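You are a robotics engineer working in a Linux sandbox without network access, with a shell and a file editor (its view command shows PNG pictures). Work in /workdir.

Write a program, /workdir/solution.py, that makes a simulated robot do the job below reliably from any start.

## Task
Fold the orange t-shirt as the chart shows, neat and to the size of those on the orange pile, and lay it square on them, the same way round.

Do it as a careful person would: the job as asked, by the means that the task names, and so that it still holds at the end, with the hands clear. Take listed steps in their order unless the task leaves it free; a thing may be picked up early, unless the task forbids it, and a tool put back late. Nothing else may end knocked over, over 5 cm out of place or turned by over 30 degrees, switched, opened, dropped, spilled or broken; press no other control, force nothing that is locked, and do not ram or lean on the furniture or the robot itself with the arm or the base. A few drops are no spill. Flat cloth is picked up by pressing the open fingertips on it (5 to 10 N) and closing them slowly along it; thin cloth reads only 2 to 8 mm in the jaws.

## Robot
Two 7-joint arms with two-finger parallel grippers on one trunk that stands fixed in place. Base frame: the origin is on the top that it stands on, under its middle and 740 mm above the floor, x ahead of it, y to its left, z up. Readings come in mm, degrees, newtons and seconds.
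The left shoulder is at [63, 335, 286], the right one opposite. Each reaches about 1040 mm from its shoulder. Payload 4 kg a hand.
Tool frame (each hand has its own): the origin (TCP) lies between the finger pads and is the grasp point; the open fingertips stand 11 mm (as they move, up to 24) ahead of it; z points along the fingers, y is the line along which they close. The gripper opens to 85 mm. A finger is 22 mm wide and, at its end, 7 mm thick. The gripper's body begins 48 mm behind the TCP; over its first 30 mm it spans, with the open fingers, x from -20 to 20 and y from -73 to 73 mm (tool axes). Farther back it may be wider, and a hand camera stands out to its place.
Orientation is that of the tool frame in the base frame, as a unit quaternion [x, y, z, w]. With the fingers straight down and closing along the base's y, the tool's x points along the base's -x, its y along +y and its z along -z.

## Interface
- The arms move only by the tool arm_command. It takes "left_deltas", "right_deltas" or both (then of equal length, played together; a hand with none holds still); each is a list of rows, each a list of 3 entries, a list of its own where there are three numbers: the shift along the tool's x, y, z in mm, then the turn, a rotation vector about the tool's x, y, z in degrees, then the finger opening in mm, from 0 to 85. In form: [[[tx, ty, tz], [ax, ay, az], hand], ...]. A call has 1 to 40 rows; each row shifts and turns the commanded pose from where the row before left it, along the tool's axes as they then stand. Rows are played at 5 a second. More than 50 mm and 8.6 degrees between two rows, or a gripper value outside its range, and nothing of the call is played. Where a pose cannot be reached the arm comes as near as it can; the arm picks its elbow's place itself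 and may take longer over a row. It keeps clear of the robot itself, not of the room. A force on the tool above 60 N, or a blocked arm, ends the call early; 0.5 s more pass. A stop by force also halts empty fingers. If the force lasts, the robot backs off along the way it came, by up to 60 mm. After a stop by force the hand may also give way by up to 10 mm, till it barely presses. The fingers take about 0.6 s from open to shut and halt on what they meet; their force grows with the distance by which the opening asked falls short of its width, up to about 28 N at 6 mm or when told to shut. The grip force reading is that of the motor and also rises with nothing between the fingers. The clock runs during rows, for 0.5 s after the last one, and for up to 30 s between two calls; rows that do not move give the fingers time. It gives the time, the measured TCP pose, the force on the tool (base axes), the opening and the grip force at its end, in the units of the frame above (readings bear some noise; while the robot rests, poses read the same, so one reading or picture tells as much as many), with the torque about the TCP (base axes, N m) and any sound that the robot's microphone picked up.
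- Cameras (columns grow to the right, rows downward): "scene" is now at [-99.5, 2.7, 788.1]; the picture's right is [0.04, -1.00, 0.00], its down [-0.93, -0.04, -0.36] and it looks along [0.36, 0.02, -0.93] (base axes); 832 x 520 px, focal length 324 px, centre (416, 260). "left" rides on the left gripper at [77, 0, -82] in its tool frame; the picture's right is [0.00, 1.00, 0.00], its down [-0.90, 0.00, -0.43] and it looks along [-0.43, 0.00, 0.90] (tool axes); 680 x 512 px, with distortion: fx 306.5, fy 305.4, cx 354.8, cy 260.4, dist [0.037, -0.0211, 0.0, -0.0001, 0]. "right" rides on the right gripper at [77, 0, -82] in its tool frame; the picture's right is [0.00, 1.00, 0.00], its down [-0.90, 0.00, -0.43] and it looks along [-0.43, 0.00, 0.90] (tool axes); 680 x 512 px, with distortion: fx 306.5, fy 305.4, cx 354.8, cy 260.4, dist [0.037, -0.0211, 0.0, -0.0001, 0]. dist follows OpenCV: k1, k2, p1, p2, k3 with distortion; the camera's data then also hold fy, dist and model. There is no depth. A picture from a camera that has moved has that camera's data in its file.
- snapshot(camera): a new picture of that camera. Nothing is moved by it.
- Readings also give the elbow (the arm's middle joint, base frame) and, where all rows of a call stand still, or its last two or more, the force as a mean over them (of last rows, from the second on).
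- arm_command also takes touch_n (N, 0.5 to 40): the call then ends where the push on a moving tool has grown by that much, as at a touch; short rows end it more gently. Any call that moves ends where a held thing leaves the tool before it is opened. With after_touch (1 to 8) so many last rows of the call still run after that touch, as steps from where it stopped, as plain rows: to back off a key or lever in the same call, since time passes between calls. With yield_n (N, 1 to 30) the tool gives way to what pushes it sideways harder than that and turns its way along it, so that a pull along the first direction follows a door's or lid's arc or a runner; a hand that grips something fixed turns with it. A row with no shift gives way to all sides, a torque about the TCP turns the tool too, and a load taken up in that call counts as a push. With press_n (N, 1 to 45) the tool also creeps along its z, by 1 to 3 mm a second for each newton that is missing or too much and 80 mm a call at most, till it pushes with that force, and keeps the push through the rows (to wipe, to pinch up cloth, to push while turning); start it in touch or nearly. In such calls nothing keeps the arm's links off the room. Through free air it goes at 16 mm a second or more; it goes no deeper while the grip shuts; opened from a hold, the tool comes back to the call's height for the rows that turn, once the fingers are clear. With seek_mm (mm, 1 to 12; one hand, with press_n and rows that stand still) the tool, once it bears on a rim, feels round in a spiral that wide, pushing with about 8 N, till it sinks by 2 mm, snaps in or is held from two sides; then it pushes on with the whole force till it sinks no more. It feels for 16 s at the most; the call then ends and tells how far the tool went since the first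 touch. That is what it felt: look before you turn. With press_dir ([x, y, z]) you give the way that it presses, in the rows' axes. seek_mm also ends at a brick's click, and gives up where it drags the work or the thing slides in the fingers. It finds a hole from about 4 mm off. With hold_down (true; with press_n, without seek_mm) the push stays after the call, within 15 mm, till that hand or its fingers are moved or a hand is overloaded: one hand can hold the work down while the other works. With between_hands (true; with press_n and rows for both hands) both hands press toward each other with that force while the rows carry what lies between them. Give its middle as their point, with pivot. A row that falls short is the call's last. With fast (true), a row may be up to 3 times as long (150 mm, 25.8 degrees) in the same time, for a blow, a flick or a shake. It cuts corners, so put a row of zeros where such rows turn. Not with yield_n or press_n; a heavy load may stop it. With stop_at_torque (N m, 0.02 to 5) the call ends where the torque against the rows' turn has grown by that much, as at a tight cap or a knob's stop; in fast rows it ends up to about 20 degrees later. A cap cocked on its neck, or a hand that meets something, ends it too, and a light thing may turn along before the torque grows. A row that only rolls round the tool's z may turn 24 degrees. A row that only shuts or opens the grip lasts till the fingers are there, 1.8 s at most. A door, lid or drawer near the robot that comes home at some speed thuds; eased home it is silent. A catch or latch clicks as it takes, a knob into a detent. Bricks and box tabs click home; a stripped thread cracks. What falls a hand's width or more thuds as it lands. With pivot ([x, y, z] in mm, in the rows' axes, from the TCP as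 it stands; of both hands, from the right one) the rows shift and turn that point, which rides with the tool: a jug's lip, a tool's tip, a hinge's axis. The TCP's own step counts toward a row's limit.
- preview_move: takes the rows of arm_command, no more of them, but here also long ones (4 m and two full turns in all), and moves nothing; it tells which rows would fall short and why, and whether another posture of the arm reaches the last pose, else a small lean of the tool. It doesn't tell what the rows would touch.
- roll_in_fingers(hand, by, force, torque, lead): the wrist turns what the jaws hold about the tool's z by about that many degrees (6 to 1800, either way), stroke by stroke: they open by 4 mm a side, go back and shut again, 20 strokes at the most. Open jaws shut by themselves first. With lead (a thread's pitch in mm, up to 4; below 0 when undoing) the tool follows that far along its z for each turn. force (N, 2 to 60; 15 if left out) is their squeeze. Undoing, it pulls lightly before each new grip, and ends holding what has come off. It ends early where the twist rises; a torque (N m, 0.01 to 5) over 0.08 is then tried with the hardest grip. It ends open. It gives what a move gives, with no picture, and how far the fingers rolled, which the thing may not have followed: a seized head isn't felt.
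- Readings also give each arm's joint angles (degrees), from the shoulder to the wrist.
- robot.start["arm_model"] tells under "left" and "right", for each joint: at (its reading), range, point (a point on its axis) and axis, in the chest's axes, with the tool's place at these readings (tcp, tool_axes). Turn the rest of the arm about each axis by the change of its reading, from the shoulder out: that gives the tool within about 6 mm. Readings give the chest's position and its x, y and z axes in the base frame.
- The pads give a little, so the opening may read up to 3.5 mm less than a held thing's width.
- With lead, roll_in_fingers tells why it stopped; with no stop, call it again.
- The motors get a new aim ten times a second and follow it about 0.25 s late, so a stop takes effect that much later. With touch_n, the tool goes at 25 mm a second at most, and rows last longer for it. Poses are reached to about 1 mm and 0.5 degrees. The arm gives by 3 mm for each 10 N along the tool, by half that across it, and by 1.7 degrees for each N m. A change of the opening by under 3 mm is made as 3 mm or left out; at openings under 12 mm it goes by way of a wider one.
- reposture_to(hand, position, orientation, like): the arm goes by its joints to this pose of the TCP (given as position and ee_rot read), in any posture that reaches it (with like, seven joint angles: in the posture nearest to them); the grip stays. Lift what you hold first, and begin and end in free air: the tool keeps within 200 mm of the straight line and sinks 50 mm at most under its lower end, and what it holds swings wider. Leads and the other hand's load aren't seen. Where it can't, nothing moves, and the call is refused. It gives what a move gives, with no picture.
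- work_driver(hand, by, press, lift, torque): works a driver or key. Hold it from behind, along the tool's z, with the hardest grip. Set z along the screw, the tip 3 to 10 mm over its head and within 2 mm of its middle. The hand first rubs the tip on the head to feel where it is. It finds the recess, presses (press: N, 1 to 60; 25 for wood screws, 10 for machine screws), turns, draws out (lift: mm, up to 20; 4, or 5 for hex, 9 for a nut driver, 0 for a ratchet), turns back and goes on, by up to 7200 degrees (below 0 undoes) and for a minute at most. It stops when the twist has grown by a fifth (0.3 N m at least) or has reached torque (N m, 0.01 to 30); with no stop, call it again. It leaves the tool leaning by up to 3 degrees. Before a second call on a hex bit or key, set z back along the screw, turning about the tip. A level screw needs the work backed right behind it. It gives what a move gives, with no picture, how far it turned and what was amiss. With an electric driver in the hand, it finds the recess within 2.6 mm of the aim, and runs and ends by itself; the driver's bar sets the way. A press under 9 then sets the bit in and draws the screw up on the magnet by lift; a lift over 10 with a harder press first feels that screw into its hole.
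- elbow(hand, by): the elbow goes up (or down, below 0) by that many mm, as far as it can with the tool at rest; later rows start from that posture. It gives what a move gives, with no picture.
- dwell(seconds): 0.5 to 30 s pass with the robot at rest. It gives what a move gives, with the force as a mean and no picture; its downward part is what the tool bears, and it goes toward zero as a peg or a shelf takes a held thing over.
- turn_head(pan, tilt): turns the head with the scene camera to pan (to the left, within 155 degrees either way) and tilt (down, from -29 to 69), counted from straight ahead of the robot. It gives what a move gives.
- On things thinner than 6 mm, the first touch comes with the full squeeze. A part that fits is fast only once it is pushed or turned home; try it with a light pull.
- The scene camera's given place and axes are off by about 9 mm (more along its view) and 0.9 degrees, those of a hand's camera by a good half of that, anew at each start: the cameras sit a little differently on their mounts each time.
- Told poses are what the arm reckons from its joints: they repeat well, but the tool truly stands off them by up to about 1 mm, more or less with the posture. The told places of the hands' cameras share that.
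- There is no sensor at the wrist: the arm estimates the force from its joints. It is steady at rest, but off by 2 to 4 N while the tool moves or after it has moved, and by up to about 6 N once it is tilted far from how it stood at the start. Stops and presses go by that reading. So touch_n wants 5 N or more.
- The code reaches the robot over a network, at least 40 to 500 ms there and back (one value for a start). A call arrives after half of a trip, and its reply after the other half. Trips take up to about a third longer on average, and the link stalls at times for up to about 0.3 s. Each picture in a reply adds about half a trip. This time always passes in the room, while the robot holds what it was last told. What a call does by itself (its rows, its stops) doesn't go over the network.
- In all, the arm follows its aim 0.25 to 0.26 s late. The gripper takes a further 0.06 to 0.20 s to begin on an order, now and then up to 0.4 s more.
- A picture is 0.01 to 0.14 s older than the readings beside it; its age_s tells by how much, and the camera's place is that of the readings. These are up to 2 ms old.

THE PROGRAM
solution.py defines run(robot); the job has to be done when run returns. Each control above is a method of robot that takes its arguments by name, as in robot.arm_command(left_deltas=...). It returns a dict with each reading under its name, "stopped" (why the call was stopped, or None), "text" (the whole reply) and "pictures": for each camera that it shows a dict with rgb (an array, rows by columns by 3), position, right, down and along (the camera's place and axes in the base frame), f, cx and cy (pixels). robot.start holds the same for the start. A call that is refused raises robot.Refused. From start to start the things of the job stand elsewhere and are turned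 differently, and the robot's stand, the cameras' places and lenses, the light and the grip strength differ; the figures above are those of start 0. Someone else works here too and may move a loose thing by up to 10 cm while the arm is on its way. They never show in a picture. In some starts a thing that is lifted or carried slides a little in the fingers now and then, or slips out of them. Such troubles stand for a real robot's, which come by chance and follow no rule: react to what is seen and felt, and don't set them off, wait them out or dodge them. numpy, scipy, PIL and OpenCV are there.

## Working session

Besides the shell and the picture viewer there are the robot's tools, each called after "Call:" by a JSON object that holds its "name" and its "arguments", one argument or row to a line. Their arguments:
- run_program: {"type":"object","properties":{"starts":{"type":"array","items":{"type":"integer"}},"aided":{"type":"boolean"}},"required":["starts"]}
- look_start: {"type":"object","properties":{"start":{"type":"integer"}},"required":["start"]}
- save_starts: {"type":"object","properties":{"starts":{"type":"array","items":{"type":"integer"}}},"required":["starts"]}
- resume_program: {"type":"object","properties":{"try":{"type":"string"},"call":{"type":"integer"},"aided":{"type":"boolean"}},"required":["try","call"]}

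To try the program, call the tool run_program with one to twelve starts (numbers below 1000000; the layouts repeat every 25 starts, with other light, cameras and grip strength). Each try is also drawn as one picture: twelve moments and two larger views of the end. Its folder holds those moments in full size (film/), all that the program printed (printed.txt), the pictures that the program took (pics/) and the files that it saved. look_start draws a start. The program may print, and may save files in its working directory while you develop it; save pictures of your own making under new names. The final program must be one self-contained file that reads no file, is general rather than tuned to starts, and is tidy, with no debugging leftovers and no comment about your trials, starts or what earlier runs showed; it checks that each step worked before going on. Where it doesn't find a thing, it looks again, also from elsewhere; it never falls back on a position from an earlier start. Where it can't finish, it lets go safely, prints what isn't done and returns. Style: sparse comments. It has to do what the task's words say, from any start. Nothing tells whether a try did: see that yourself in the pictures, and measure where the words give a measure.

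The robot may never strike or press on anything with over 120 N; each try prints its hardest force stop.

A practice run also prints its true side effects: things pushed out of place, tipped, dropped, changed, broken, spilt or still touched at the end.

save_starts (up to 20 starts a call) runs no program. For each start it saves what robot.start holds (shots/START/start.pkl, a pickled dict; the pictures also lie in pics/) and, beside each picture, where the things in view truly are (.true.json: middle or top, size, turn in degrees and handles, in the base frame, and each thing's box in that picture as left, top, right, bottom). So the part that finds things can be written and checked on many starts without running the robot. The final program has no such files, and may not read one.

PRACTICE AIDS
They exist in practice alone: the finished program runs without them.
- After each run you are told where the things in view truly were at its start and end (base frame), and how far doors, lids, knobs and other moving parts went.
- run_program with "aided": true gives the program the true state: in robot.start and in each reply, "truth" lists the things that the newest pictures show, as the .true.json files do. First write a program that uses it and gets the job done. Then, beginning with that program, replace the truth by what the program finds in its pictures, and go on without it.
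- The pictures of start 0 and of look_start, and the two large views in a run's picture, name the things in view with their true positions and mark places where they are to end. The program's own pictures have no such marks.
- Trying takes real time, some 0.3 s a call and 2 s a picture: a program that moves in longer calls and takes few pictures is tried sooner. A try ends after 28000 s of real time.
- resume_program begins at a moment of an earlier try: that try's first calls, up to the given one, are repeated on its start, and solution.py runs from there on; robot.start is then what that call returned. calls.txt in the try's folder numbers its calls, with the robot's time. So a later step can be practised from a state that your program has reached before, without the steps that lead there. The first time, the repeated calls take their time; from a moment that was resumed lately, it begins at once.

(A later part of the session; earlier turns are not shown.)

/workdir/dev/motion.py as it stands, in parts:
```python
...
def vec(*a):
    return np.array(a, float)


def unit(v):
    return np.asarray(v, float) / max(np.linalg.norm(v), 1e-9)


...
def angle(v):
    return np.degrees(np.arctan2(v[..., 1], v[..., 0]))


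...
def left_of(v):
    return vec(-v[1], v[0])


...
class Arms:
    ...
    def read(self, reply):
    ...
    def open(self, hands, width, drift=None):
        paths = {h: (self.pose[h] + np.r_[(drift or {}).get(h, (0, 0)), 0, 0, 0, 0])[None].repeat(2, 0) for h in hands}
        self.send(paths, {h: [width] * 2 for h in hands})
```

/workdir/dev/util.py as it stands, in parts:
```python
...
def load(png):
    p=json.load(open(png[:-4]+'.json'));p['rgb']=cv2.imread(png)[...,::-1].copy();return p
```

```bash
cd /workdir; cat dev/devlog.py dev/mock.py dev/util.py dev/mont.py dev/orth.py; cat dev/layouts.json | head -c 3000; ls runs
```

```text
import time as _time
_T0=_time.time()
def log(*a):
    with open('log.txt','a') as f: print(*a,file=f)
def log_move(arms,paths,first):
    l=arms.reply; o=f"t={l['time']:.1f} r={_time.time()-_T0:.0f} {l['stopped'] or ''}"
    for h in paths:
        want=paths[h][first:first+40][-1]; e=arms.pose[h]-want
        o+=f" | {h[0]} {np.round(arms.pose[h]).astype(int).tolist()} e{np.linalg.norm(e[:3]):.0f}/{np.linalg.norm(e[3:]):.0f} F{np.round(l[h+'_ft_force']).astype(int).tolist()} w{l[h+'_gripper_width']} g{l[h+'_finger_force']:.0f}"
        if np.linalg.norm(e[:3])>8 or np.linalg.norm(e[3:])>5: o+=f" !!SHORT q{np.round(l[h+'_joint angles']).astype(int).tolist()}"
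    log(o.replace(', ',','))
    if l['stopped'] or '!!' in o: log('   TEXT',[x for x in l['text'].split('\n') if not x.startswith(('left_','right_','chest','head','time','left j','right j'))])
def log_plan(path,worst,obst):
    if worst>8:
        s=strain(path[1:],obst); i,j=np.unravel_index(s.argmax(),s.shape); m=(s.shape[1]-256)//2
        what=f'pair {divmod(j-2*m,16)}' if j>=2*m else ('L','R')[j//m]+(' '+['near','far','bend','roll','axis'][j%m] if j%m<5 else f' ball/cap {divmod(j%m-5,6+len(obst))}')
        log(f'   plan strain {worst:.0f} knot {i+1}/{len(path)-1} {what} at',np.round(path[i+1]).astype(int).tolist())
def truth(reply,name='orange t-shirt'):
    for x in reply.get('truth') or []:
        if x['name']==name: return x
def log_truth(tag,reply):
    x=truth(reply)
    if x: log('##',tag,f"t={reply.get('time')}",np.int32(x['own_corners']).tolist(),np.int32(x['neck']).tolist(),'top',x['top_z'],'c',np.int32(x['corners']).tolist())
import numpy as np, pickle, copy
from scipy.spatial.transform import Rotation as R
class Mock:
    class Refused(Exception): pass
    def __init__(s,i):
        import json
        s.start=pickle.load(open(f'/workdir/shots/{i}/start.pkl','rb')); s.start['truth']=json.load(open(f'/workdir/shots/{i}/pics/000_scene.true.json'))['things']
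        s.s=dict(s.start); s.s['text']=''
    def arm_command(s,left_deltas=None,right_deltas=None,**k):
        s.s=dict(s.s); n=0
        if left_deltas and right_deltas: assert len(left_deltas)==len(right_deltas)
        for h,rows in (('left',left_deltas),('right',right_deltas)):
            if not rows: continue
            n=len(rows); assert 1<=n<=40
            p=np.array(s.s[h+'_position']); r=R.from_quat(s.s[h+'_ee_rot'])
            for t,a,w in rows:
                assert np.linalg.norm(t)<=50 and np.linalg.norm(a)<=8.6 and 0<=w<=85
                p=p+r.apply(t); r=r*R.from_rotvec(a,degrees=True)
            s.s[h+'_position']=p.tolist(); s.s[h+'_ee_rot']=r.as_quat().tolist(); s.s[h+'_gripper_width']=max(w,3)
        s.s['time']+=n*.2+.6
        return s.s
    def snapshot(s,camera): return s.s
    def turn_head(s,**k): return s.s
    def dwell(s,**k): return s.s
import numpy as np, cv2, pickle, json
def project(p,P):
    d=np.asarray(P,float)-np.array(p['position'])
    x=d@np.array(p['right']);y=d@np.array(p['down']);z=d@np.array(p['along'])
    ok=z>1
    z=np.where(ok,z,1)
    x=x/z;y=y/z
    if 'dist' in p:
        k=p['dist'];r2=x*x+y*y
        ok&=r2<3
        s=1+k[0]*r2+k[1]*r2*r2+k[4]*r2**3
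        x,y=x*s+2*k[2]*x*y+k[3]*(r2+2*x*x),y*s+k[2]*(r2+2*y*y)+2*k[3]*x*y
    u=p['cx']+p['f']*x; v=p['cy']+p.get('fy',p['f'])*y
    return np.where(ok,u,-1e4),np.where(ok,v,-1e4)
def ortho(p,x0,x1,y0,y1,res,z=0):
    xs=np.arange(x1,x0,-res);ys=np.arange(y1,y0,-res)
    X,Y=np.meshgrid(xs,ys,indexing='ij')
    u,v=project(p,np.stack([X,Y,np.full_like(X,z)],-1))
    return cv2.remap(np.ascontiguousarray(p['rgb']),u.astype(np.float32),v.astype(np.float32),cv2.INTER_LINEAR)
def load(png):
    p=json.load(open(png[:-4]+'.json'));p['rgb']=cv2.imread(png)[...,::-1].copy();return p
import sys,glob,cv2,numpy as np
# mont.py cols scale files...
cols=int(sys.argv[1]); sc=float(sys.argv[2]); fs=sys.argv[3:]
ims=[cv2.imread(f) for f in fs]
Hh=max(i.shape[0] for i in ims); W=max(i.shape[1] for i in ims)
out=np.zeros((Hh*((len(ims)+cols-1)//cols),W*cols,3),np.uint8)
for k,(i,f) in enumerate(zip(ims,fs)):
    p=f.split('/'); lab=(p[1] if len(p)>2 else '')+' '+p[-1][:-4]
    cv2.putText(i,lab,(5,int(16/sc)),0,.5/sc,(0,255,255),max(1,int(1/sc)))
    out[k//cols*Hh:k//cols*Hh+i.shape[0],k%cols*W:k%cols*W+i.shape[1]]=i
cv2.imwrite('/workdir/pics/t.png',cv2.resize(out,None,fx=sc,fy=sc,interpolation=cv2.INTER_AREA))
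import sys; sys.path.insert(0,'/workdir/dev')
from util import *
# orth.py cols cx cy half res z files
cols=int(sys.argv[1]); cx,cy,half,res,z=map(float,sys.argv[2:7]); ims=[]
for f in sys.argv[7:]:
    im=ortho(load(f),cx-half,cx+half,cy-half,cy+half,res,z)[...,::-1].copy()
    for v in range(int((cx-half)//100*100),int(cx+half)+1,100):
        r=int((cx+half-v)/res); cv2.line(im,(0,r),(12,r),(255,255,0),1); cv2.putText(im,str(v),(14,r+4),0,.4,(255,255,0))
    for v in range(int((cy-half)//100*100),int(cy+half)+1,100):
        c=int((cy+half-v)/res); cv2.line(im,(c,im.shape[0]),(c,im.shape[0]-12),(255,255,0),1); cv2.putText(im,str(v),(c-14,im.shape[0]-16),0,.4,(255,255,0))
    p=f.split('/'); cv2.putText(im,p[1]+' '+p[-1][:-4],(50,14),0,.45,(0,255,255))
    ims.append(im)
while len(ims)%cols: ims.append(ims[0]*0)
cv2.imwrite('/workdir/pics/t.png',np.vstack([np.hstack(ims[i:i+cols]) for i in range(0,len(ims),cols)]))
{"0": {"a": 0, "edge": 364.0, "pile": [114.0, -535.0], "pyaw": 108.0, "hem": [[191.0, 34.0], [239.0, -290.0]]}, "1": {"a": 45, "edge": 362.0, "pile": [573.0, -408.0], "pyaw": 156.0, "hem": [[253.0, 26.0], [509.0, -178.0]]}, "2": {"a": 0, "edge": 436.0, "pile": [225.0, -543.0], "pyaw": 103.0, "hem": [[353.0, -46.0], [296.0, -369.0]]}, "3": {"a": 45, "edge": 320.0, "pile": [473.0, -360.0], "pyaw": 125.0, "hem": [[156.0, 58.0], [407.0, -152.0]]}, "4": {"a": 0, "edge": 434.0, "pile": [148.0, -612.0], "pyaw": 115.0, "hem": [[317.0, -39.0], [286.0, -365.0]]}, "5": {"a": 180, "edge": 86.0, "pile": [152.0, 526.0], "pyaw": -77.0, "hem": [[174.0, -39.0], [39.0, 260.0]]}, "6": {"a": 45, "edge": 336.0, "pile": [439.0, -375.0], "pyaw": 134.0, "hem": [[208.0, 95.0], [401.0, -171.0]]}, "7": {"a": 0, "edge": 426.0, "pile": [210.0, -549.0], "pyaw": 69.0, "hem": [[260.0, -23.0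], [272.0, -350.0]]}, "8": {"a": 45, "edge": 324.0, "pile": [589.0, -475.0], "pyaw": 134.0, "hem": [[307.0, -57.0], [559.0, -266.0]]}, "9": {"a": 0, "edge": 374.0, "pile": [149.0, -533.0], "pyaw": 78.0, "hem": [[221.0, 3.0], [243.0, -324.0]]}, "10": {"a": 0, "edge": 434.0, "pile": [165.0, -574.0], "pyaw": 67.0, "hem": [[340.0, -89.0], [257.0, -406.0]]}, "11": {"a": 0, "edge": 384.0, "pile": [119.0, -541.0], "pyaw": 118.0, "hem": [[229.0, -12.0], [262.0, -339.0]]}, "12": {"a": 0, "edge": 442.0, "pile": [187.0, -602.0], "pyaw": 74.0, "hem": [[332.0, -71.0], [209.0, -375.0]]}, "13": {"a": 0, "edge": 424.0, "pile": [215.0, -557.0], "pyaw": 109.0, "hem": [[293.0, 21.0], [332.0, -305.0]]}, "14": {"a": 0, "edge": 386.0, "pile": [198.0, -560.0], "pyaw": 97.0, "hem": [[277.0, 6.0], [263.0, -321.0]]}, "15": {"a": 0, "edge": 418.0, "pile": [187.0, -582.0], "pyaw": 113.0, "hem": [[335.0, -54.0], [247.0, -370.0]]}, "16": {"a": 0, "edge": 410.0, "pile": [498.0, -345.0], "pyaw": 137.0, "hem": [[233.0, 99.0], [356.0, -205.0]]}, "17": {"a": 45, "edge": 298.0, "pile": [623.0, -531.0], "pyaw": 141.0, "hem": [[245.0, -35.0], [530.0, -197.0]]}, "18": {"a": 0, "edge": 440.0, "pile": [223.0, -596.0], "pyaw": 70.0, "hem": [[313.0, -73.0], [211.0, -385.0]]}, "19": {"a": 0, "edge": 398.0, "pile": [149.0, -562.0], "pyaw": 81.0, "hem": [[234.0, -16.0], [203.0, -343.0]]}, "20": {"a": 0, "edge": 370.0, "pile": [124.0, -547.0], "pyaw": 94.0, "hem": [[209.0, 0.0], [213.0, -328.0]]}, "21": {"a": 0, "edge": 444.0, "pile": [241.0, -556.0], "pyaw": 100.0, "hem": [[345.0, -24.0], [314.0, -351.0]]}, "22": {"a": 0, "edge": 420.0, "pile": [212.0, -612.0], "pyaw": 108.0, "hem": [[354.0, -80.0], [280.0, -399.0]]}, "23": {"a": 45, "edge": 348.0, "pile": [484.0, -312.0], "pyaw": 141.0, "hem": [[204.0, 109.0], [357.0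, -181.0]]}, "24": {"a": 45, "edge": 340.0, "pile": [661.0, -464.0], "pyaw": 121.0, "hem": [[338.0, -71.0], [524.0, -341.0]]}}002_start1
004_start1
005_start0
006_start2
006_start8
007_start2
008_start13
008_start2
008_start21
008_start27
```

```bash
cd /workdir; cat dev/lib0.py dev/e4.py dev/e5.py; ls runs/008_start2 runs/008_start2/pics; cat runs/008_start2/log.txt | cut -c1-260
```

```text
import numpy as np, cv2, time, json, pickle
from scipy.spatial.transform import Rotation as Rot, Slerp
H=('left','right')
def log(*a):
    with open('log.txt','a') as f: print(*a,file=f)
def V(*a): return np.array(a,float)
def unit(v):
    v=np.asarray(v,float); return v/np.linalg.norm(v)
def down(yaw=0,lean=None,tilt=0):
    R=Rot.from_euler('z',yaw,degrees=True)*Rot.from_quat([0,1,0,0])
    if tilt:
        d=unit([lean[0],lean[1],0])
        R=Rot.from_rotvec(np.cross([0,0,-1],d)*np.radians(tilt))*R
    return R
class Bot:
    def __init__(s,robot):
        s.r=robot; s.last=robot.start; s.w={h:robot.start[h+'_gripper_width'] for h in H}
        for h in H:
            s.w[h]=0 if s.w[h]<12 else min(85,s.w[h])
        s.t0=time.time()
    def pose(s,h): return np.array(s.last[h+'_position'],float),Rot.from_quat(s.last[h+'_ee_rot'])
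    def show(s,tag=''):
        l=s.last
        log(tag,'t=%.1f real=%.0f'%(l['time'],time.time()-s.t0),l['stopped'],' | '.join(f"{l[h+'_position']} F{l[h+'_ft_force']} w{l[h+'_gripper_width']} g{l[h+'_finger_force']}" for h in H))
    def play(s,paths,tag='',**kw):
        n=max(len(p) for p in paths.values())
        for i in range(0,n,40):
            a={}
            for h,path in paths.items():
                path=list(path)+[path[-1]]*(n-len(path))
                p,R=s.pose(h); rows=[]
                for q,Q,w in path[i:i+40]:
                    rows.append([R.inv().apply(q-p).tolist(),np.degrees((R.inv()*Q).as_rotvec()).tolist(),float(w)])
                    p,R=q,Q; s.w[h]=w
                a[h+'_deltas']=rows
            s.last=s.r.arm_command(**a,**kw)
            s.show(tag)
            if s.last['stopped']: print(s.last['text']); break
        return s.last
    def plan(s,goals,step=35,turn=7):
        paths={h:[] for h in goals}
        cur={h:(*s.pose(h),s.w[h]) for h in goals}
        for k in range(max(len(g) for g in goals.values())):
            seg={}
            n=1
            for h,g in goals.items():
                e=g[min(k,len(g)-1)]
                q=np.array(e[0],float); Q=e[1] if len(e)>1 and e[1] is not None else cur[h][1]; w=e[2] if len(e)>2 else cur[h][2]
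                seg[h]=(q,Q,w)
                n=max(n,np.linalg.norm(q-cur[h][0])/step,np.degrees((cur[h][1].inv()*Q).magnitude())/turn)
            n=int(np.ceil(n))
            for h,(q,Q,w) in seg.items():
                p,R,w0=cur[h]; rv=(R.inv()*Q).as_rotvec()
                for i in range(1,n+1): paths[h].append((p+(q-p)*i/n,R*Rot.from_rotvec(rv*i/n),w))
                cur[h]=seg[h]
        return paths
    def go(s,goals,step=35,turn=7,tag='go',**kw): return s.play(s.plan(goals,step,turn),tag,**kw)
    def pinch(s,hands,n=7,force=7):
        a={h+'_deltas':[[[0,0,0],[0,0,0],float(w)] for w in [s.w[h]]*3+list(np.linspace(s.w[h],0,n+1)[1:])+[0,0]] for h in hands}
        s.last=s.r.arm_command(**a,press_n=force)
        for h in hands: s.w[h]=0
        s.show('pinch')
    def grip(s,hands,w):
        s.last=s.r.arm_command(**{h+'_deltas':[[[0,0,0],[0,0,0],float(w)]] for h in hands})
        for h in hands: s.w[h]=w
        s.show('grip')
    def shirt(s):
        t=s.last.get('truth') or []
        if isinstance(t,dict): t=t.get('things',t)
        for x in t:
            if x['name']=='orange t-shirt': return x
BASE={'left':V(60,330,286),'right':V(60,-330,286)}
def need_tilt(h,p):
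    d=np.asarray(p,float)-BASE[h]; r=np.hypot(d[0],d[1])
    for t in sorted(range(-60,90),key=abs):
        a=np.radians(t); rw=r-310*np.sin(a); hw=d[2]+310*np.cos(a); D=np.hypot(rw,hw)
        if not 255<D<712: continue
        q6=np.degrees(np.arctan2(hw,rw)-np.arccos((D*D+314**2-421**2)/(2*D*314)))+90-t
        if abs(q6)<108: return t,d[:2]/r
    return 0,d[:2]/r
def ori(h,p,yaw):
    t,u=need_tilt(h,p)
    return down(yaw,u,t)
def heading(h,p): return np.degrees(np.arctan2(p[1]-BASE[h][1],p[0]-BASE[h][0]))
def at(h,p,yaw,*w): return (np.array(p,float),ori(h,p,yaw),*w)
def snap(b,cams=('scene',)):
    for c in cams: r=b.r.snapshot(camera=c)
    for x in r.get('truth',[]):
        if x['name']=='orange t-shirt': print('truth',np.int32(x['own_corners']).tolist(),np.int32(x['neck']).tolist(),x['lies_open'],x['top_z'])
    return r
def pinch_pose(h,p,yaw):
    t,u=need_tilt(h,[p[0],p[1],25])
    if t: yaw=heading(h,p)+180
    return down(yaw,u,t),t,yaw
def pinch(b,goals,w=40,n=3,force=7,hover=90):
    G={}; out={}
    for h,(p,yaw) in goals.items():
        R,t,yaw=pinch_pose(h,p,yaw); z=R.apply([0,0,1]); out[h]=yaw
        q=V(p[0],p[1],5+11*abs(np.sin(np.radians(t))))-23*z
        G[h]=[(q+[0,0,hover],R,w),(q,R,w)]
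    b.go({h:g[:1] for h,g in G.items()},step=48,turn=8.4)
    b.go({h:g[1:] for h,g in G.items()},step=25)
    b.pinch(list(goals),n,force)
    return out
def run(robot):
    b=Bot(robot)
    ya=180
    def both(d,z,w=350,y=0): return {h:at(h,V(d,s*w/2+y,z),ya) for h,s in zip(H,(1,-1))}
    def seq(L,**k):
        P=[both(*x) for x in L]; b.go({h:[p[h] for p in P] for h in H},**k)
    seq([(420,660)])
    b.last=robot.turn_head(pan=0,tilt=45)
    snap(b,('scene','left','right'))
    P={h:b.pose(h) for h in H}
    def shake(offs):
        b.play({h:[(P[h][0]+o,P[h][1],0) for o in offs] for h in H},fast=True)
    shake([V(0,0,-130),V(0,0,-130),V(0,0,0),V(0,0,0)]*3+[V(0,0,0)]*3)
    snap(b)
    shake([V(-100,0,0),V(-100,0,0),V(0,0,0),V(0,0,0)]*3+[V(0,0,0)]*6)
    snap(b,('scene','left','right'))
def pair(b,L,yaws,**k):
    # L: (centre, z, width, angle of the left hand's side in degrees)
    G={h:[] for h in H}
    for c,z,w,a in L:
        l=V(np.cos(np.radians(a)),np.sin(np.radians(a)),0)
        for h,s in zip(H,(1,-1)): G[h].append(at(h,V(c[0],c[1],z)+l*s*w/2,yaws[h]+a-90))
    b.go(G,**k)
def run(robot):
    b=Bot(robot)
    f=robot.start['pictures']['scene']['f']
    t=b.shirt()
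    c=np.array(t['own_corners']); A,B=c[0],c[1]; mid=np.array(t['centre'])
    var={353:0,345:2,293:3}[int(A[0])]
    if var==0 and abs(f-F2)>.01: var=1
    print('var',var)
    gA=A+unit(mid-A)*28; gB=B+unit(mid-B)*28
    y0=np.degrees(np.arctan2(*(A-B)[[1,0]]))-90
    b.go({'left':[at('left',(*gA[:2],280),y0+90)],'right':[at('right',(*gB[:2],280),y0+90)]},step=48,turn=8.4)
    yw=pinch(b,{'left':(gA,y0+180),'right':(gB,y0+180)},n=2)
    b.go({'left':[at('left',(*gA[:2],250),yw['left'])],'right':[at('right',(*gB[:2],250),yw['right'])]},step=48)
    Y={h:180 for h in H}
    pair(b,[((300,0),540,300,90),((110,0),520,340,90),((160,0),440,340,90),((260,0),340,340,90),((420,0),160,340,90),((560,0),40,340,90)],Y)
    b.grip(H,50)
    pair(b,[((560,0),200,440,90)],Y,step=48)
    r=snap(b)
    nk=np.array([x for x in r['truth'] if x['name']=='orange t-shirt'][0]['neck'])
    half=(135,100,150,120)[var]; dx=(50,35,55,45)[var]
    P={h:nk+[dx,s*half,0] for h,s in zip(H,(1,-1))}
    yw=pinch(b,{h:(P[h],180) for h in H},n=2)
    b.go({h:[at(h,(*P[h][:2],200),yw[h])] for h in H},step=48)
    w=2*half+25
    pair(b,[((330,0),560,w,90)],Y,step=48)
    b.last=robot.turn_head(pan=0,tilt=55); snap(b)
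    s=1 if var in(0,1) else -1
    a=90-90*s
    xc=270
    pair(b,[((330,-100*s),560,w,90-45*s),((xc,-270*s),520,w,a),((xc,-220*s),440,w,a),((xc,-100*s),340,w,a),((xc,60*s),190,w,a),((xc,200*s),30,w,a)],Y)
    b.last=robot.turn_head(pan=0,tilt=69); snap(b)
    b.grip(H,40)
    b.go({h:[(b.pose(h)[0]+[30,0,150],None)] for h in H},step=48)
    pair(b,[((450,0),300,700,90)],Y,step=48)
    snap(b)
runs/008_start2:
calls.txt
film
film.png
log.txt
pics
printed.txt
solution.py

runs/008_start2/pics:
000_left.json
000_left.png
000_right.json
000_right.png
000_scene.json
000_scene.png
012_scene.json
012_scene.png
021_scene.json
021_scene.png
025_scene.json
025_scene.png
030_scene.json
030_scene.png
go t=2.6 real=3 None [331.2, -62.0, 280.0] F[3.5, -0.4, 0.7] w85.2 g0.1 | [281.3, -345.3, 279.8] F[-1.1, -0.9, 0.1] w85.2 g0.0
go t=5.7 real=6 None [330.4, -63.7, 117.9] F[1.2, -0.4, -0.2] w40.4 g0.0 | [283.7, -345.4, 118.8] F[-0.3, -0.1, 0.0] w40.8 g0.0
go t=7.2 real=11 None [329.8, -62.6, 27.6] F[0.5, -1.2, 0.5] w40.4 g0.0 | [283.0, -345.7, 29.1] F[0.8, 0.4, 0.6] w40.4 g0.1
pinch t=14.4 real=86 None [330.8, -64.3, 26.1] F[0.8, -2.3, 6.8] w2.3 g10.7 | [282.7, -344.7, 26.5] F[0.9, 0.3, 6.4] w3.6 g7.5
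go t=16.1 real=102 None [331.4, -61.7, 245.1] F[0.9, -0.3, -3.1] w2.3 g10.7 | [282.2, -345.1, 247.5] F[-0.3, 0.1, -1.3] w3.2 g7.2
go t=24.2 real=164 None [558.8, 170.0, 41.7] F[2.1, -3.5, -1.2] w2.3 g10.7 | [560.6, -169.7, 40.5] F[-2.4, 1.0, -0.1] w3.6 g7.3
grip t=25.6 real=174 None [559.4, 171.2, 41.0] F[1.7, -0.6, 0.3] w50.4 g0.0 | [560.4, -170.0, 40.9] F[-2.1, 0.2, -0.3] w49.7 g0.1
go t=27.1 real=184 None [559.5, 219.9, 200.9] F[1.6, -0.8, 1.1] w50.4 g0.1 | [559.7, -220.9, 199.3] F[0.5, -0.9, -0.5] w49.7 g0.1
go t=30.4 real=192 None [183.3, 121.6, 118.3] F[1.7, -0.9, -1.4] w40.4 g0.0 | [184.9, -147.6, 120.0] F[0.8, -0.3, -0.5] w39.6 g0.0
go t=31.8 real=195 None [183.2, 120.1, 28.2] F[0.0, 0.0, 1.1] w40.4 g0.0 | [184.3, -147.1, 29.2] F[-0.7, 1.3, 1.8] w39.6 g0.1
pinch t=39.2 real=257 None [184.2, 119.5, 26.5] F[1.3, -0.2, 8.4] w3.6 g11.6 | [184.7, -146.8, 26.9] F[-1.1, 0.4, 7.0] w3.6 g8.8
go t=40.8 real=273 None [181.9, 121.2, 197.3] F[0.4, -1.4, -0.3] w3.6 g11.2 | [183.9, -148.2, 197.1] F[-0.5, 0.3, -1.5] w3.6 g10.0
go t=43.2 real=300 None [328.2, 143.8, 560.0] F[0.2, -7.4, -0.4] w3.6 g11.5 | [328.9, -145.3, 560.9] F[-0.5, 6.1, -0.4] w4.0 g11.0
go t=53.9 real=384 None [416.4, 205.8, 30.6] F[-3.8, -2.4, 1.7] w3.6 g10.9 | [132.3, 196.1, 28.6] F[1.8, -1.1, 1.7] w3.6 g10.3
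grip t=58.2 real=417 None [414.3, 206.3, 30.5] F[0.5, 0.8, -1.0] w40.4 g0.0 | [134.4, 195.0, 29.4] F[-1.1, -0.2, -1.5] w40.4 g0.1
go t=60.4 real=424 None [447.3, 206.6, 180.6] F[0.2, -1.3, -0.3] w40.4 g0.1 | [159.8, 197.0, 177.1] F[-0.3, -1.3, -2.1] w40.8 g0.0
go t=64.9 real=430 None [450.6, 350.5, 299.9] F[1.7, -1.7, 1.4] w40.4 g0.0 | [448.4, -350.4, 299.4] F[-0.3, 0.5, -0.6] w40.8 g0.0
```

View /workdir/start0/pics/000_scene.png

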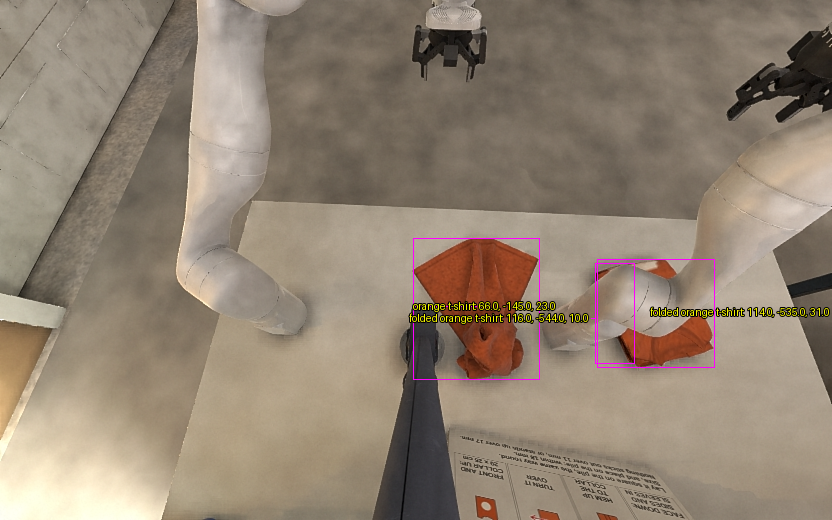

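```bash
cd /workdir; python dev/orth.py 2 250 0 400 1.6 3 runs/008_start2/pics/012_scene.png runs/008_start2/pics/030_scene.png runs/008_start13/pics/030_scene.png runs/008_start21/pics/030_scene.png
```

```text
(no output)
```

View /workdir/pics/t.png

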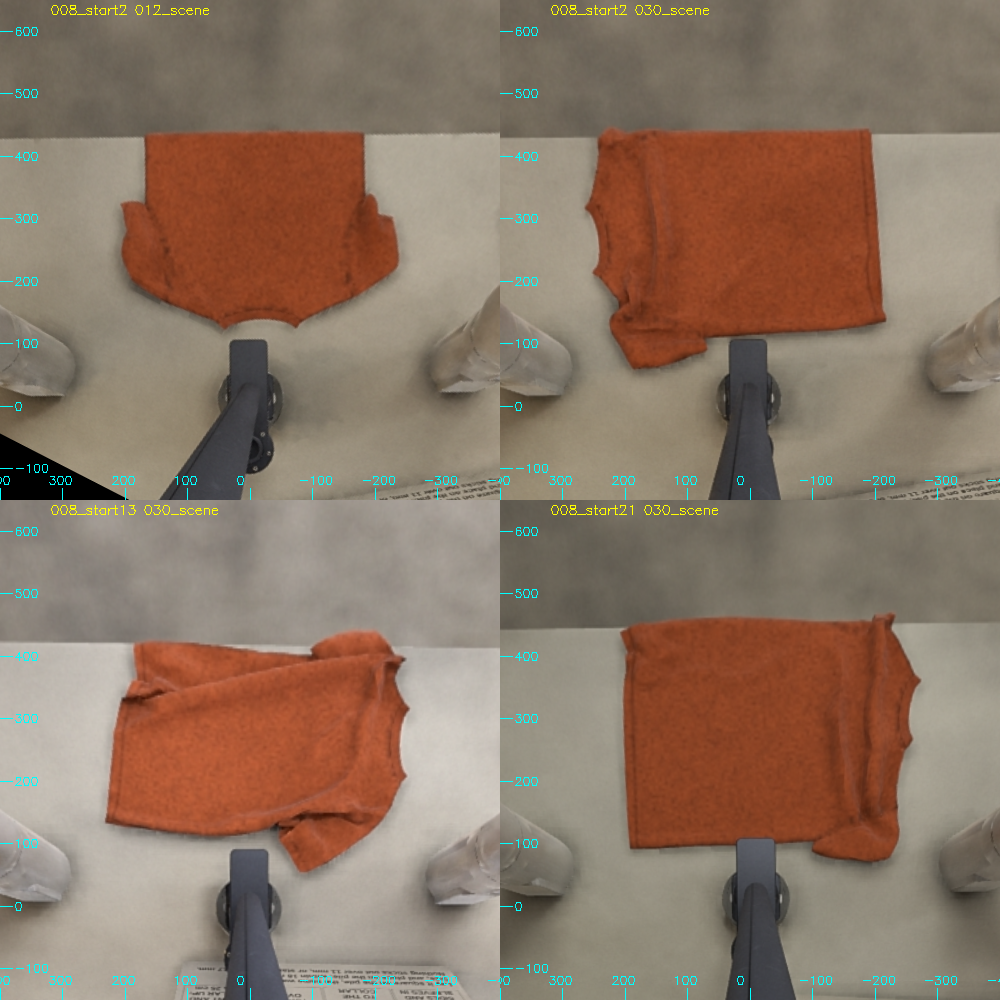

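```bash
cd /workdir; python dev/mont.py 5 0.4 $(for i in $(seq 0 24); do echo shots/$i/pics/000_scene.png; done)
```

```text
(no output)
```

View /workdir/pics/t.png

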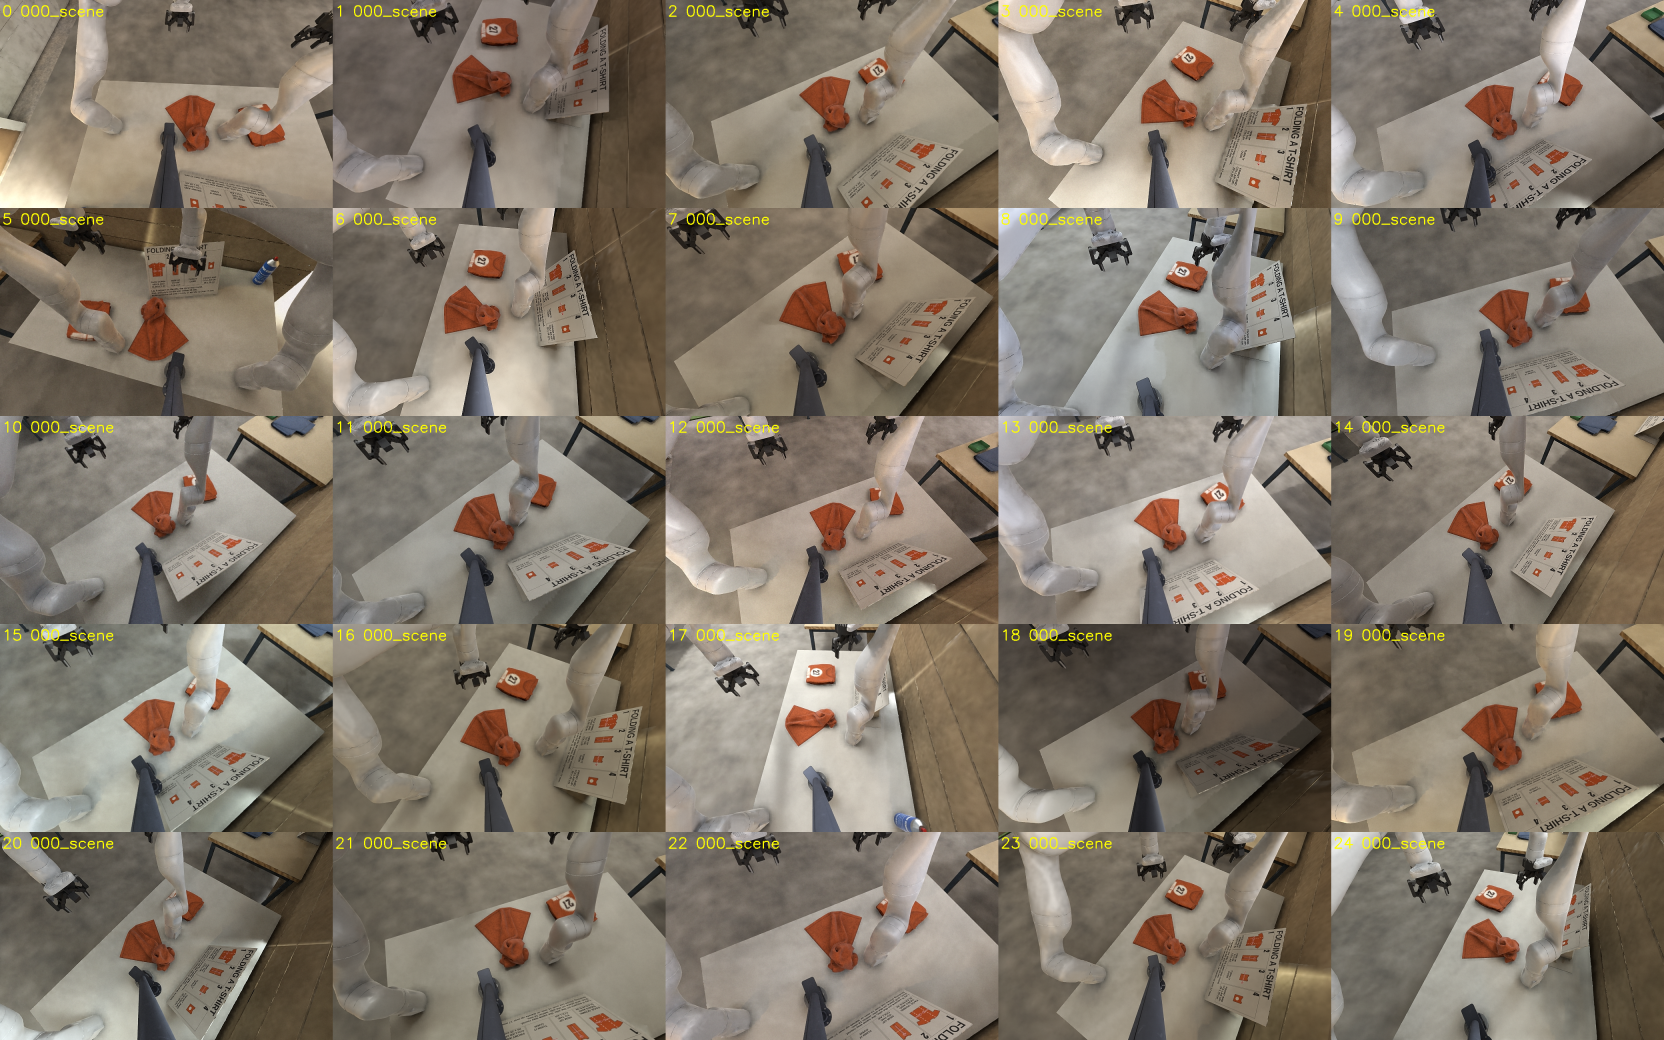

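```bash
cd /workdir; cat > dev/vision.py <<'EOF'


# ---------------------------------------------------------------- vision

CELL = 2.
GRID = np.stack(np.meshgrid(np.arange(-500, 950, CELL), np.arange(-950, 950, CELL), indexing="ij"), -1)


class View:
    """A picture with its camera; error is the mount's shift (mm) and turn (degrees) in camera axes."""

    def __init__(self, picture, error=np.zeros(6)):
        self.picture, self.rgb = picture, np.ascontiguousarray(picture["rgb"])
        axes = np.array([picture["right"], picture["down"], picture["along"]], float).T
        self.place = np.array(picture["position"], float) + axes @ error[:3]
        self.axes = axes @ Rotation.from_rotvec(error[3:], degrees=True).as_matrix()
        self.focal = vec(picture["f"], picture.get("fy", picture["f"]))
        self.centre = vec(picture["cx"], picture["cy"])
        self.dist = np.array(picture.get("dist", np.zeros(5)), float)

    def pixels(self, points):
        d = (np.asarray(points, float) - self.place) @ self.axes
        p = d[..., :2] / d[..., 2:].clip(1)
        r2 = (p * p).sum(-1, keepdims=True)
        k1, k2, p1, p2, k3 = self.dist
        q = p * (1 + r2 * (k1 + r2 * (k2 + r2 * k3)) + 2 * (p @ vec(p2, p1))[..., None]) + r2 * vec(p2, p1)
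        return np.where(r2 < 3, q * self.focal + self.centre, -1e3)

    def ground(self, pixels, z=0.):
        p = ((np.asarray(pixels, float) - self.centre) / self.focal).reshape(-1, 1, 2)
        p = cv2.undistortPoints(p, np.eye(3), self.dist).reshape(-1, 2)
        rays = np.c_[p, np.ones(len(p))] @ self.axes.T
        hits = self.place + rays * ((z - self.place[2]) / rays[:, 2:].clip(None, -1e-3))
        return hits[:, :2].reshape(np.shape(pixels))

    def sample(self, image, points, z):
        p = self.pixels(np.concatenate([points, np.full(points.shape[:-1] + (1,), z)], -1)).astype(np.float32)
        return cv2.remap(image, p[..., 0], p[..., 1], cv2.INTER_LINEAR)

    def orange(self):
        """Above 0.5 on orange cloth."""
        r, g, b = np.moveaxis(cv2.GaussianBlur(self.rgb.astype(np.float32), (0, 0), .7), -1, 0)
        return ((r - g) / (r + g + 12) / .44).clip(0, 1) * (b < .62 * r + 8)

    def outlines(self, z, least=6000.):
        """The orange patches' outlines on the level z, in mm."""
        fine = cv2.resize(self.orange(), None, fx=2, fy=2, interpolation=cv2.INTER_LINEAR) > .5
        contours = cv2.findContours(fine.astype(np.uint8), cv2.RETR_EXTERNAL, cv2.CHAIN_APPROX_NONE)[0]
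        shapes = [self.ground((c[:, 0] - .5) / 2, z) for c in contours if len(c) > 100]
        return sorted((s for s in shapes if least < area(s) < 3e5), key=area, reverse=True)


def area(outline):
    return cv2.contourArea(outline.astype(np.float32))


def fit_line(points):
    """A point on the line and its direction, heedless of strays."""
    dx, dy, x, y = cv2.fitLine(points.astype(np.float32), cv2.DIST_WELSCH, 3, .01, .01).ravel()
    return vec(x, y), vec(dx, dy)


def crossing(a, b):
    return a[0] + a[1] * (left_of(b[1]) @ (b[0] - a[0])) / (left_of(b[1]) @ a[1])


def evenly(outline, step=2.):
    loop = ndimage.gaussian_filter1d(outline, 1.5, axis=0, mode="wrap")
    loop = np.vstack([loop, loop[:1]])
    run = np.r_[0, np.cumsum(np.linalg.norm(np.diff(loop, axis=0), axis=1))]
    ticks = np.arange(0, run[-1], step)
    loop = np.stack([np.interp(ticks, run, column) for column in loop.T], -1)
    return loop if cv2.contourArea(loop.astype(np.float32), True) > 0 else loop[::-1]


def corners(outline, reach=30):
    """Sharp corners with straight sides: (point, inward direction, place along the outline)."""
    loop = evenly(outline)
    before, after = np.roll(loop, reach, 0) - loop, np.roll(loop, -reach, 0) - loop
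    opening = (angle(before) - angle(after)) % 360
    found = []
    for i in np.flatnonzero((opening == ndimage.minimum_filter1d(opening, 41, mode="wrap")) & (opening < 122)):
        sides = [loop[(i + s * np.arange(5, reach + 6)) % len(loop)] for s in (-1, 1)]
        lines = [fit_line(s) for s in sides]
        bow = max(abs((s - p) @ left_of(d)).max() for s, (p, d) in zip(sides, lines))
        point = crossing(*lines)
        if bow < 4 and np.linalg.norm(point - loop[i]) < 12:
            found.append((point, unit(unit(before[i]) + unit(after[i])), 2. * i))
    return found, 2. * len(loop)


def find_hem(view):
    """The two corners of the loose shirt's hem, as (point, inward direction), and the shirt's outline."""
    best = None
    for outline in view.outlines(3., 40000.):
        found, girth = corners(outline)
        for a in found:
            for b in found:
                span, run = np.linalg.norm(a[0] - b[0]), (b[2] - a[2]) % girth
                miss = abs(span - 335) + abs(run - 350)
                if 280 < span < 390 and run < 1.2 * span and (best is None or miss < best[0]):
                    best = (miss, [b[:2], a[:2]], outline)
    return best and best[1:]
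EOF
cat > dev/t.py <<'EOF'
import pickle,json,sys,time
exec(open('/workdir/dev/motion.py').read()+open('/workdir/dev/vision.py').read())
for i in list(range(32))+[50,51,55,75]:
    s=pickle.load(open(f'/workdir/shots/{i}/start.pkl','rb'))
    T=[x for x in json.load(open(f'/workdir/shots/{i}/pics/000_scene.true.json'))['things'] if x['name']=='orange t-shirt'][0]
    t0=time.time(); v=View(s['pictures']['scene']); r=find_hem(v); dt=time.time()-t0
    c=np.array(T['own_corners'])[:2,:2]
    if not r: print(i,'NONE'); continue
    p=np.array([x[0] for x in r[0]]); o=v.orange()
    rgb=v.rgb.astype(float); px=v.pixels(np.r_[(c.mean(0)*.8+.2*np.array(T['centre'][:2])),3]).astype(int)
    print(i,np.round(p-c).astype(int).tolist(),'span %.0f'%np.linalg.norm(p[0]-p[1]),'area %.0f'%area(r[1]),rgb[px[1],px[0]],'dt %.2f'%dt,[int(area(x)/1000) for x in v.outlines(3.)])
EOF
python dev/t.py
```

```text
0 [[-14, -11], [-15, -9]] span 325 area 65151 [141.  62.  31.] dt 0.02 [65, 14]
1 [[28, 9], [43, 3]] span 343 area 72455 [70. 27. 13.] dt 0.01 [72, 44, 6]
2 [[6, -1], [11, 5]] span 321 area 63667 [152.  74.  43.] dt 0.01 [63, 6]
3 [[-11, -3], [-16, 1]] span 321 area 64340 [128.  60.  36.] dt 0.01 [64, 37, 6]
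4 [[4, -1], [5, 3]] span 324 area 64757 [151.  70.  44.] dt 0.01 [64, 20]
5 [[-9, 2], [-6, -4]] span 322 area 66787 [128.  55.  29.] dt 0.01 [66, 9, 8]
6 [[8, 2], [10, 3]] span 329 area 66470 [140.  64.  36.] dt 0.01 [66, 39, 6]
7 [[-2, 9], [1, 10]] span 326 area 65609 [129.  64.  43.] dt 0.01 [65, 8]
8 [[-8, -2], [-16, 6]] span 316 area 61562 [156.  82.  55.] dt 0.01 [61, 36]
9 [[-3, -6], [0, 2]] span 320 area 62773 [143.  70.  41.] dt 0.01 [62, 9]
10 [[3, 0], [6, 10]] span 317 area 62312 [152.  78.  51.] dt 0.01 [62, 11]
11 [[5, -3], [2, 4]] span 321 area 63526 [142.  69.  42.] dt 0.01 [63, 21]
12 [[11, 17], [9, 18]] span 328 area 65905 [123.  53.  29.] dt 0.01 [65, 11, 6]
13 [[-4, 2], [-9, 10]] span 319 area 63062 [188.  97.  64.] dt 0.01 [63]
14 [[7, -7], [4, -3]] span 323 area 64218 [156.  75.  44.] dt 0.01 [64]
15 [[-11, 4], [-8, 19]] span 313 area 60030 [148.  85.  61.] dt 0.01 [60, 12]
16 [[-9, -5], [-15, 5]] span 316 area 62095 [126.  59.  32.] dt 0.01 [62, 35]
17 [[-14, -17], [-24, 0]] span 311 area 60801 [200. 107.  73.] dt 0.00 [60, 35]
18 [[8, -7], [9, -6]] span 327 area 65836 [93. 40. 20.] dt 0.01 [65, 10]
19 [[14, 16], [14, 12]] span 332 area 68369 [105.  50.  29.] dt 0.01 [68, 15]
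20 [[-6, -10], [-7, 2]] span 316 area 61271 [126.  62.  36.] dt 0.01 [61, 17]
21 [[12, -10], [18, -15]] span 333 area 68387 [142.  69.  40.] dt 0.01 [68, 10]
22 [[-9, -4], [-11, 1]] span 323 area 64167 [147.  70.  40.] dt 0.01 [64, 12]
23 [[22, 3], [17, 7]] span 321 area 63955 [141.  67.  37.] dt 0.01 [63, 37, 6]
24 [[-11, 18], [-20, 25]] span 317 area 62808 [122.  58.  33.] dt 0.01 [62, 36]
25 [[3, -6], [2, -2]] span 324 area 64214 [155.  84.  54.] dt 0.01 [64, 16]
26 [[33, -18], [31, -17]] span 325 area 65095 [123.  55.  29.] dt 0.01 [65, 39]
27 [[6, 4], [6, 9]] span 323 area 64012 [121.  62.  39.] dt 0.01 [64, 6]
28 [[12, 1], [11, 4]] span 324 area 64983 [145.  63.  32.] dt 0.01 [64, 38, 6]
29 [[-12, -13], [-12, -1]] span 316 area 61431 [126.  61.  37.] dt 0.01 [61, 20]
30 [[-9, 10], [-10, 8]] span 327 area 68902 [127.  58.  32.] dt 0.01 [68, 9, 7]
31 [[5, 22], [1, 27]] span 322 area 64606 [78. 34. 17.] dt 0.01 [64, 37, 6]
50 [[2, 12], [7, 7]] span 333 area 68742 [147.  76.  56.] dt 0.01 [68, 19]
51 [[8, -14], [9, -15]] span 329 area 67205 [82. 34. 16.] dt 0.01 [67, 40, 6]
55 [[-14, 11], [-10, 3]] span 319 area 65541 [138.  62.  33.] dt 0.01 [65, 8, 7]
75 [[-10, 12], [-8, 14]] span 326 area 65571 [107.  56.  41.] dt 0.01 [65, 22]
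```

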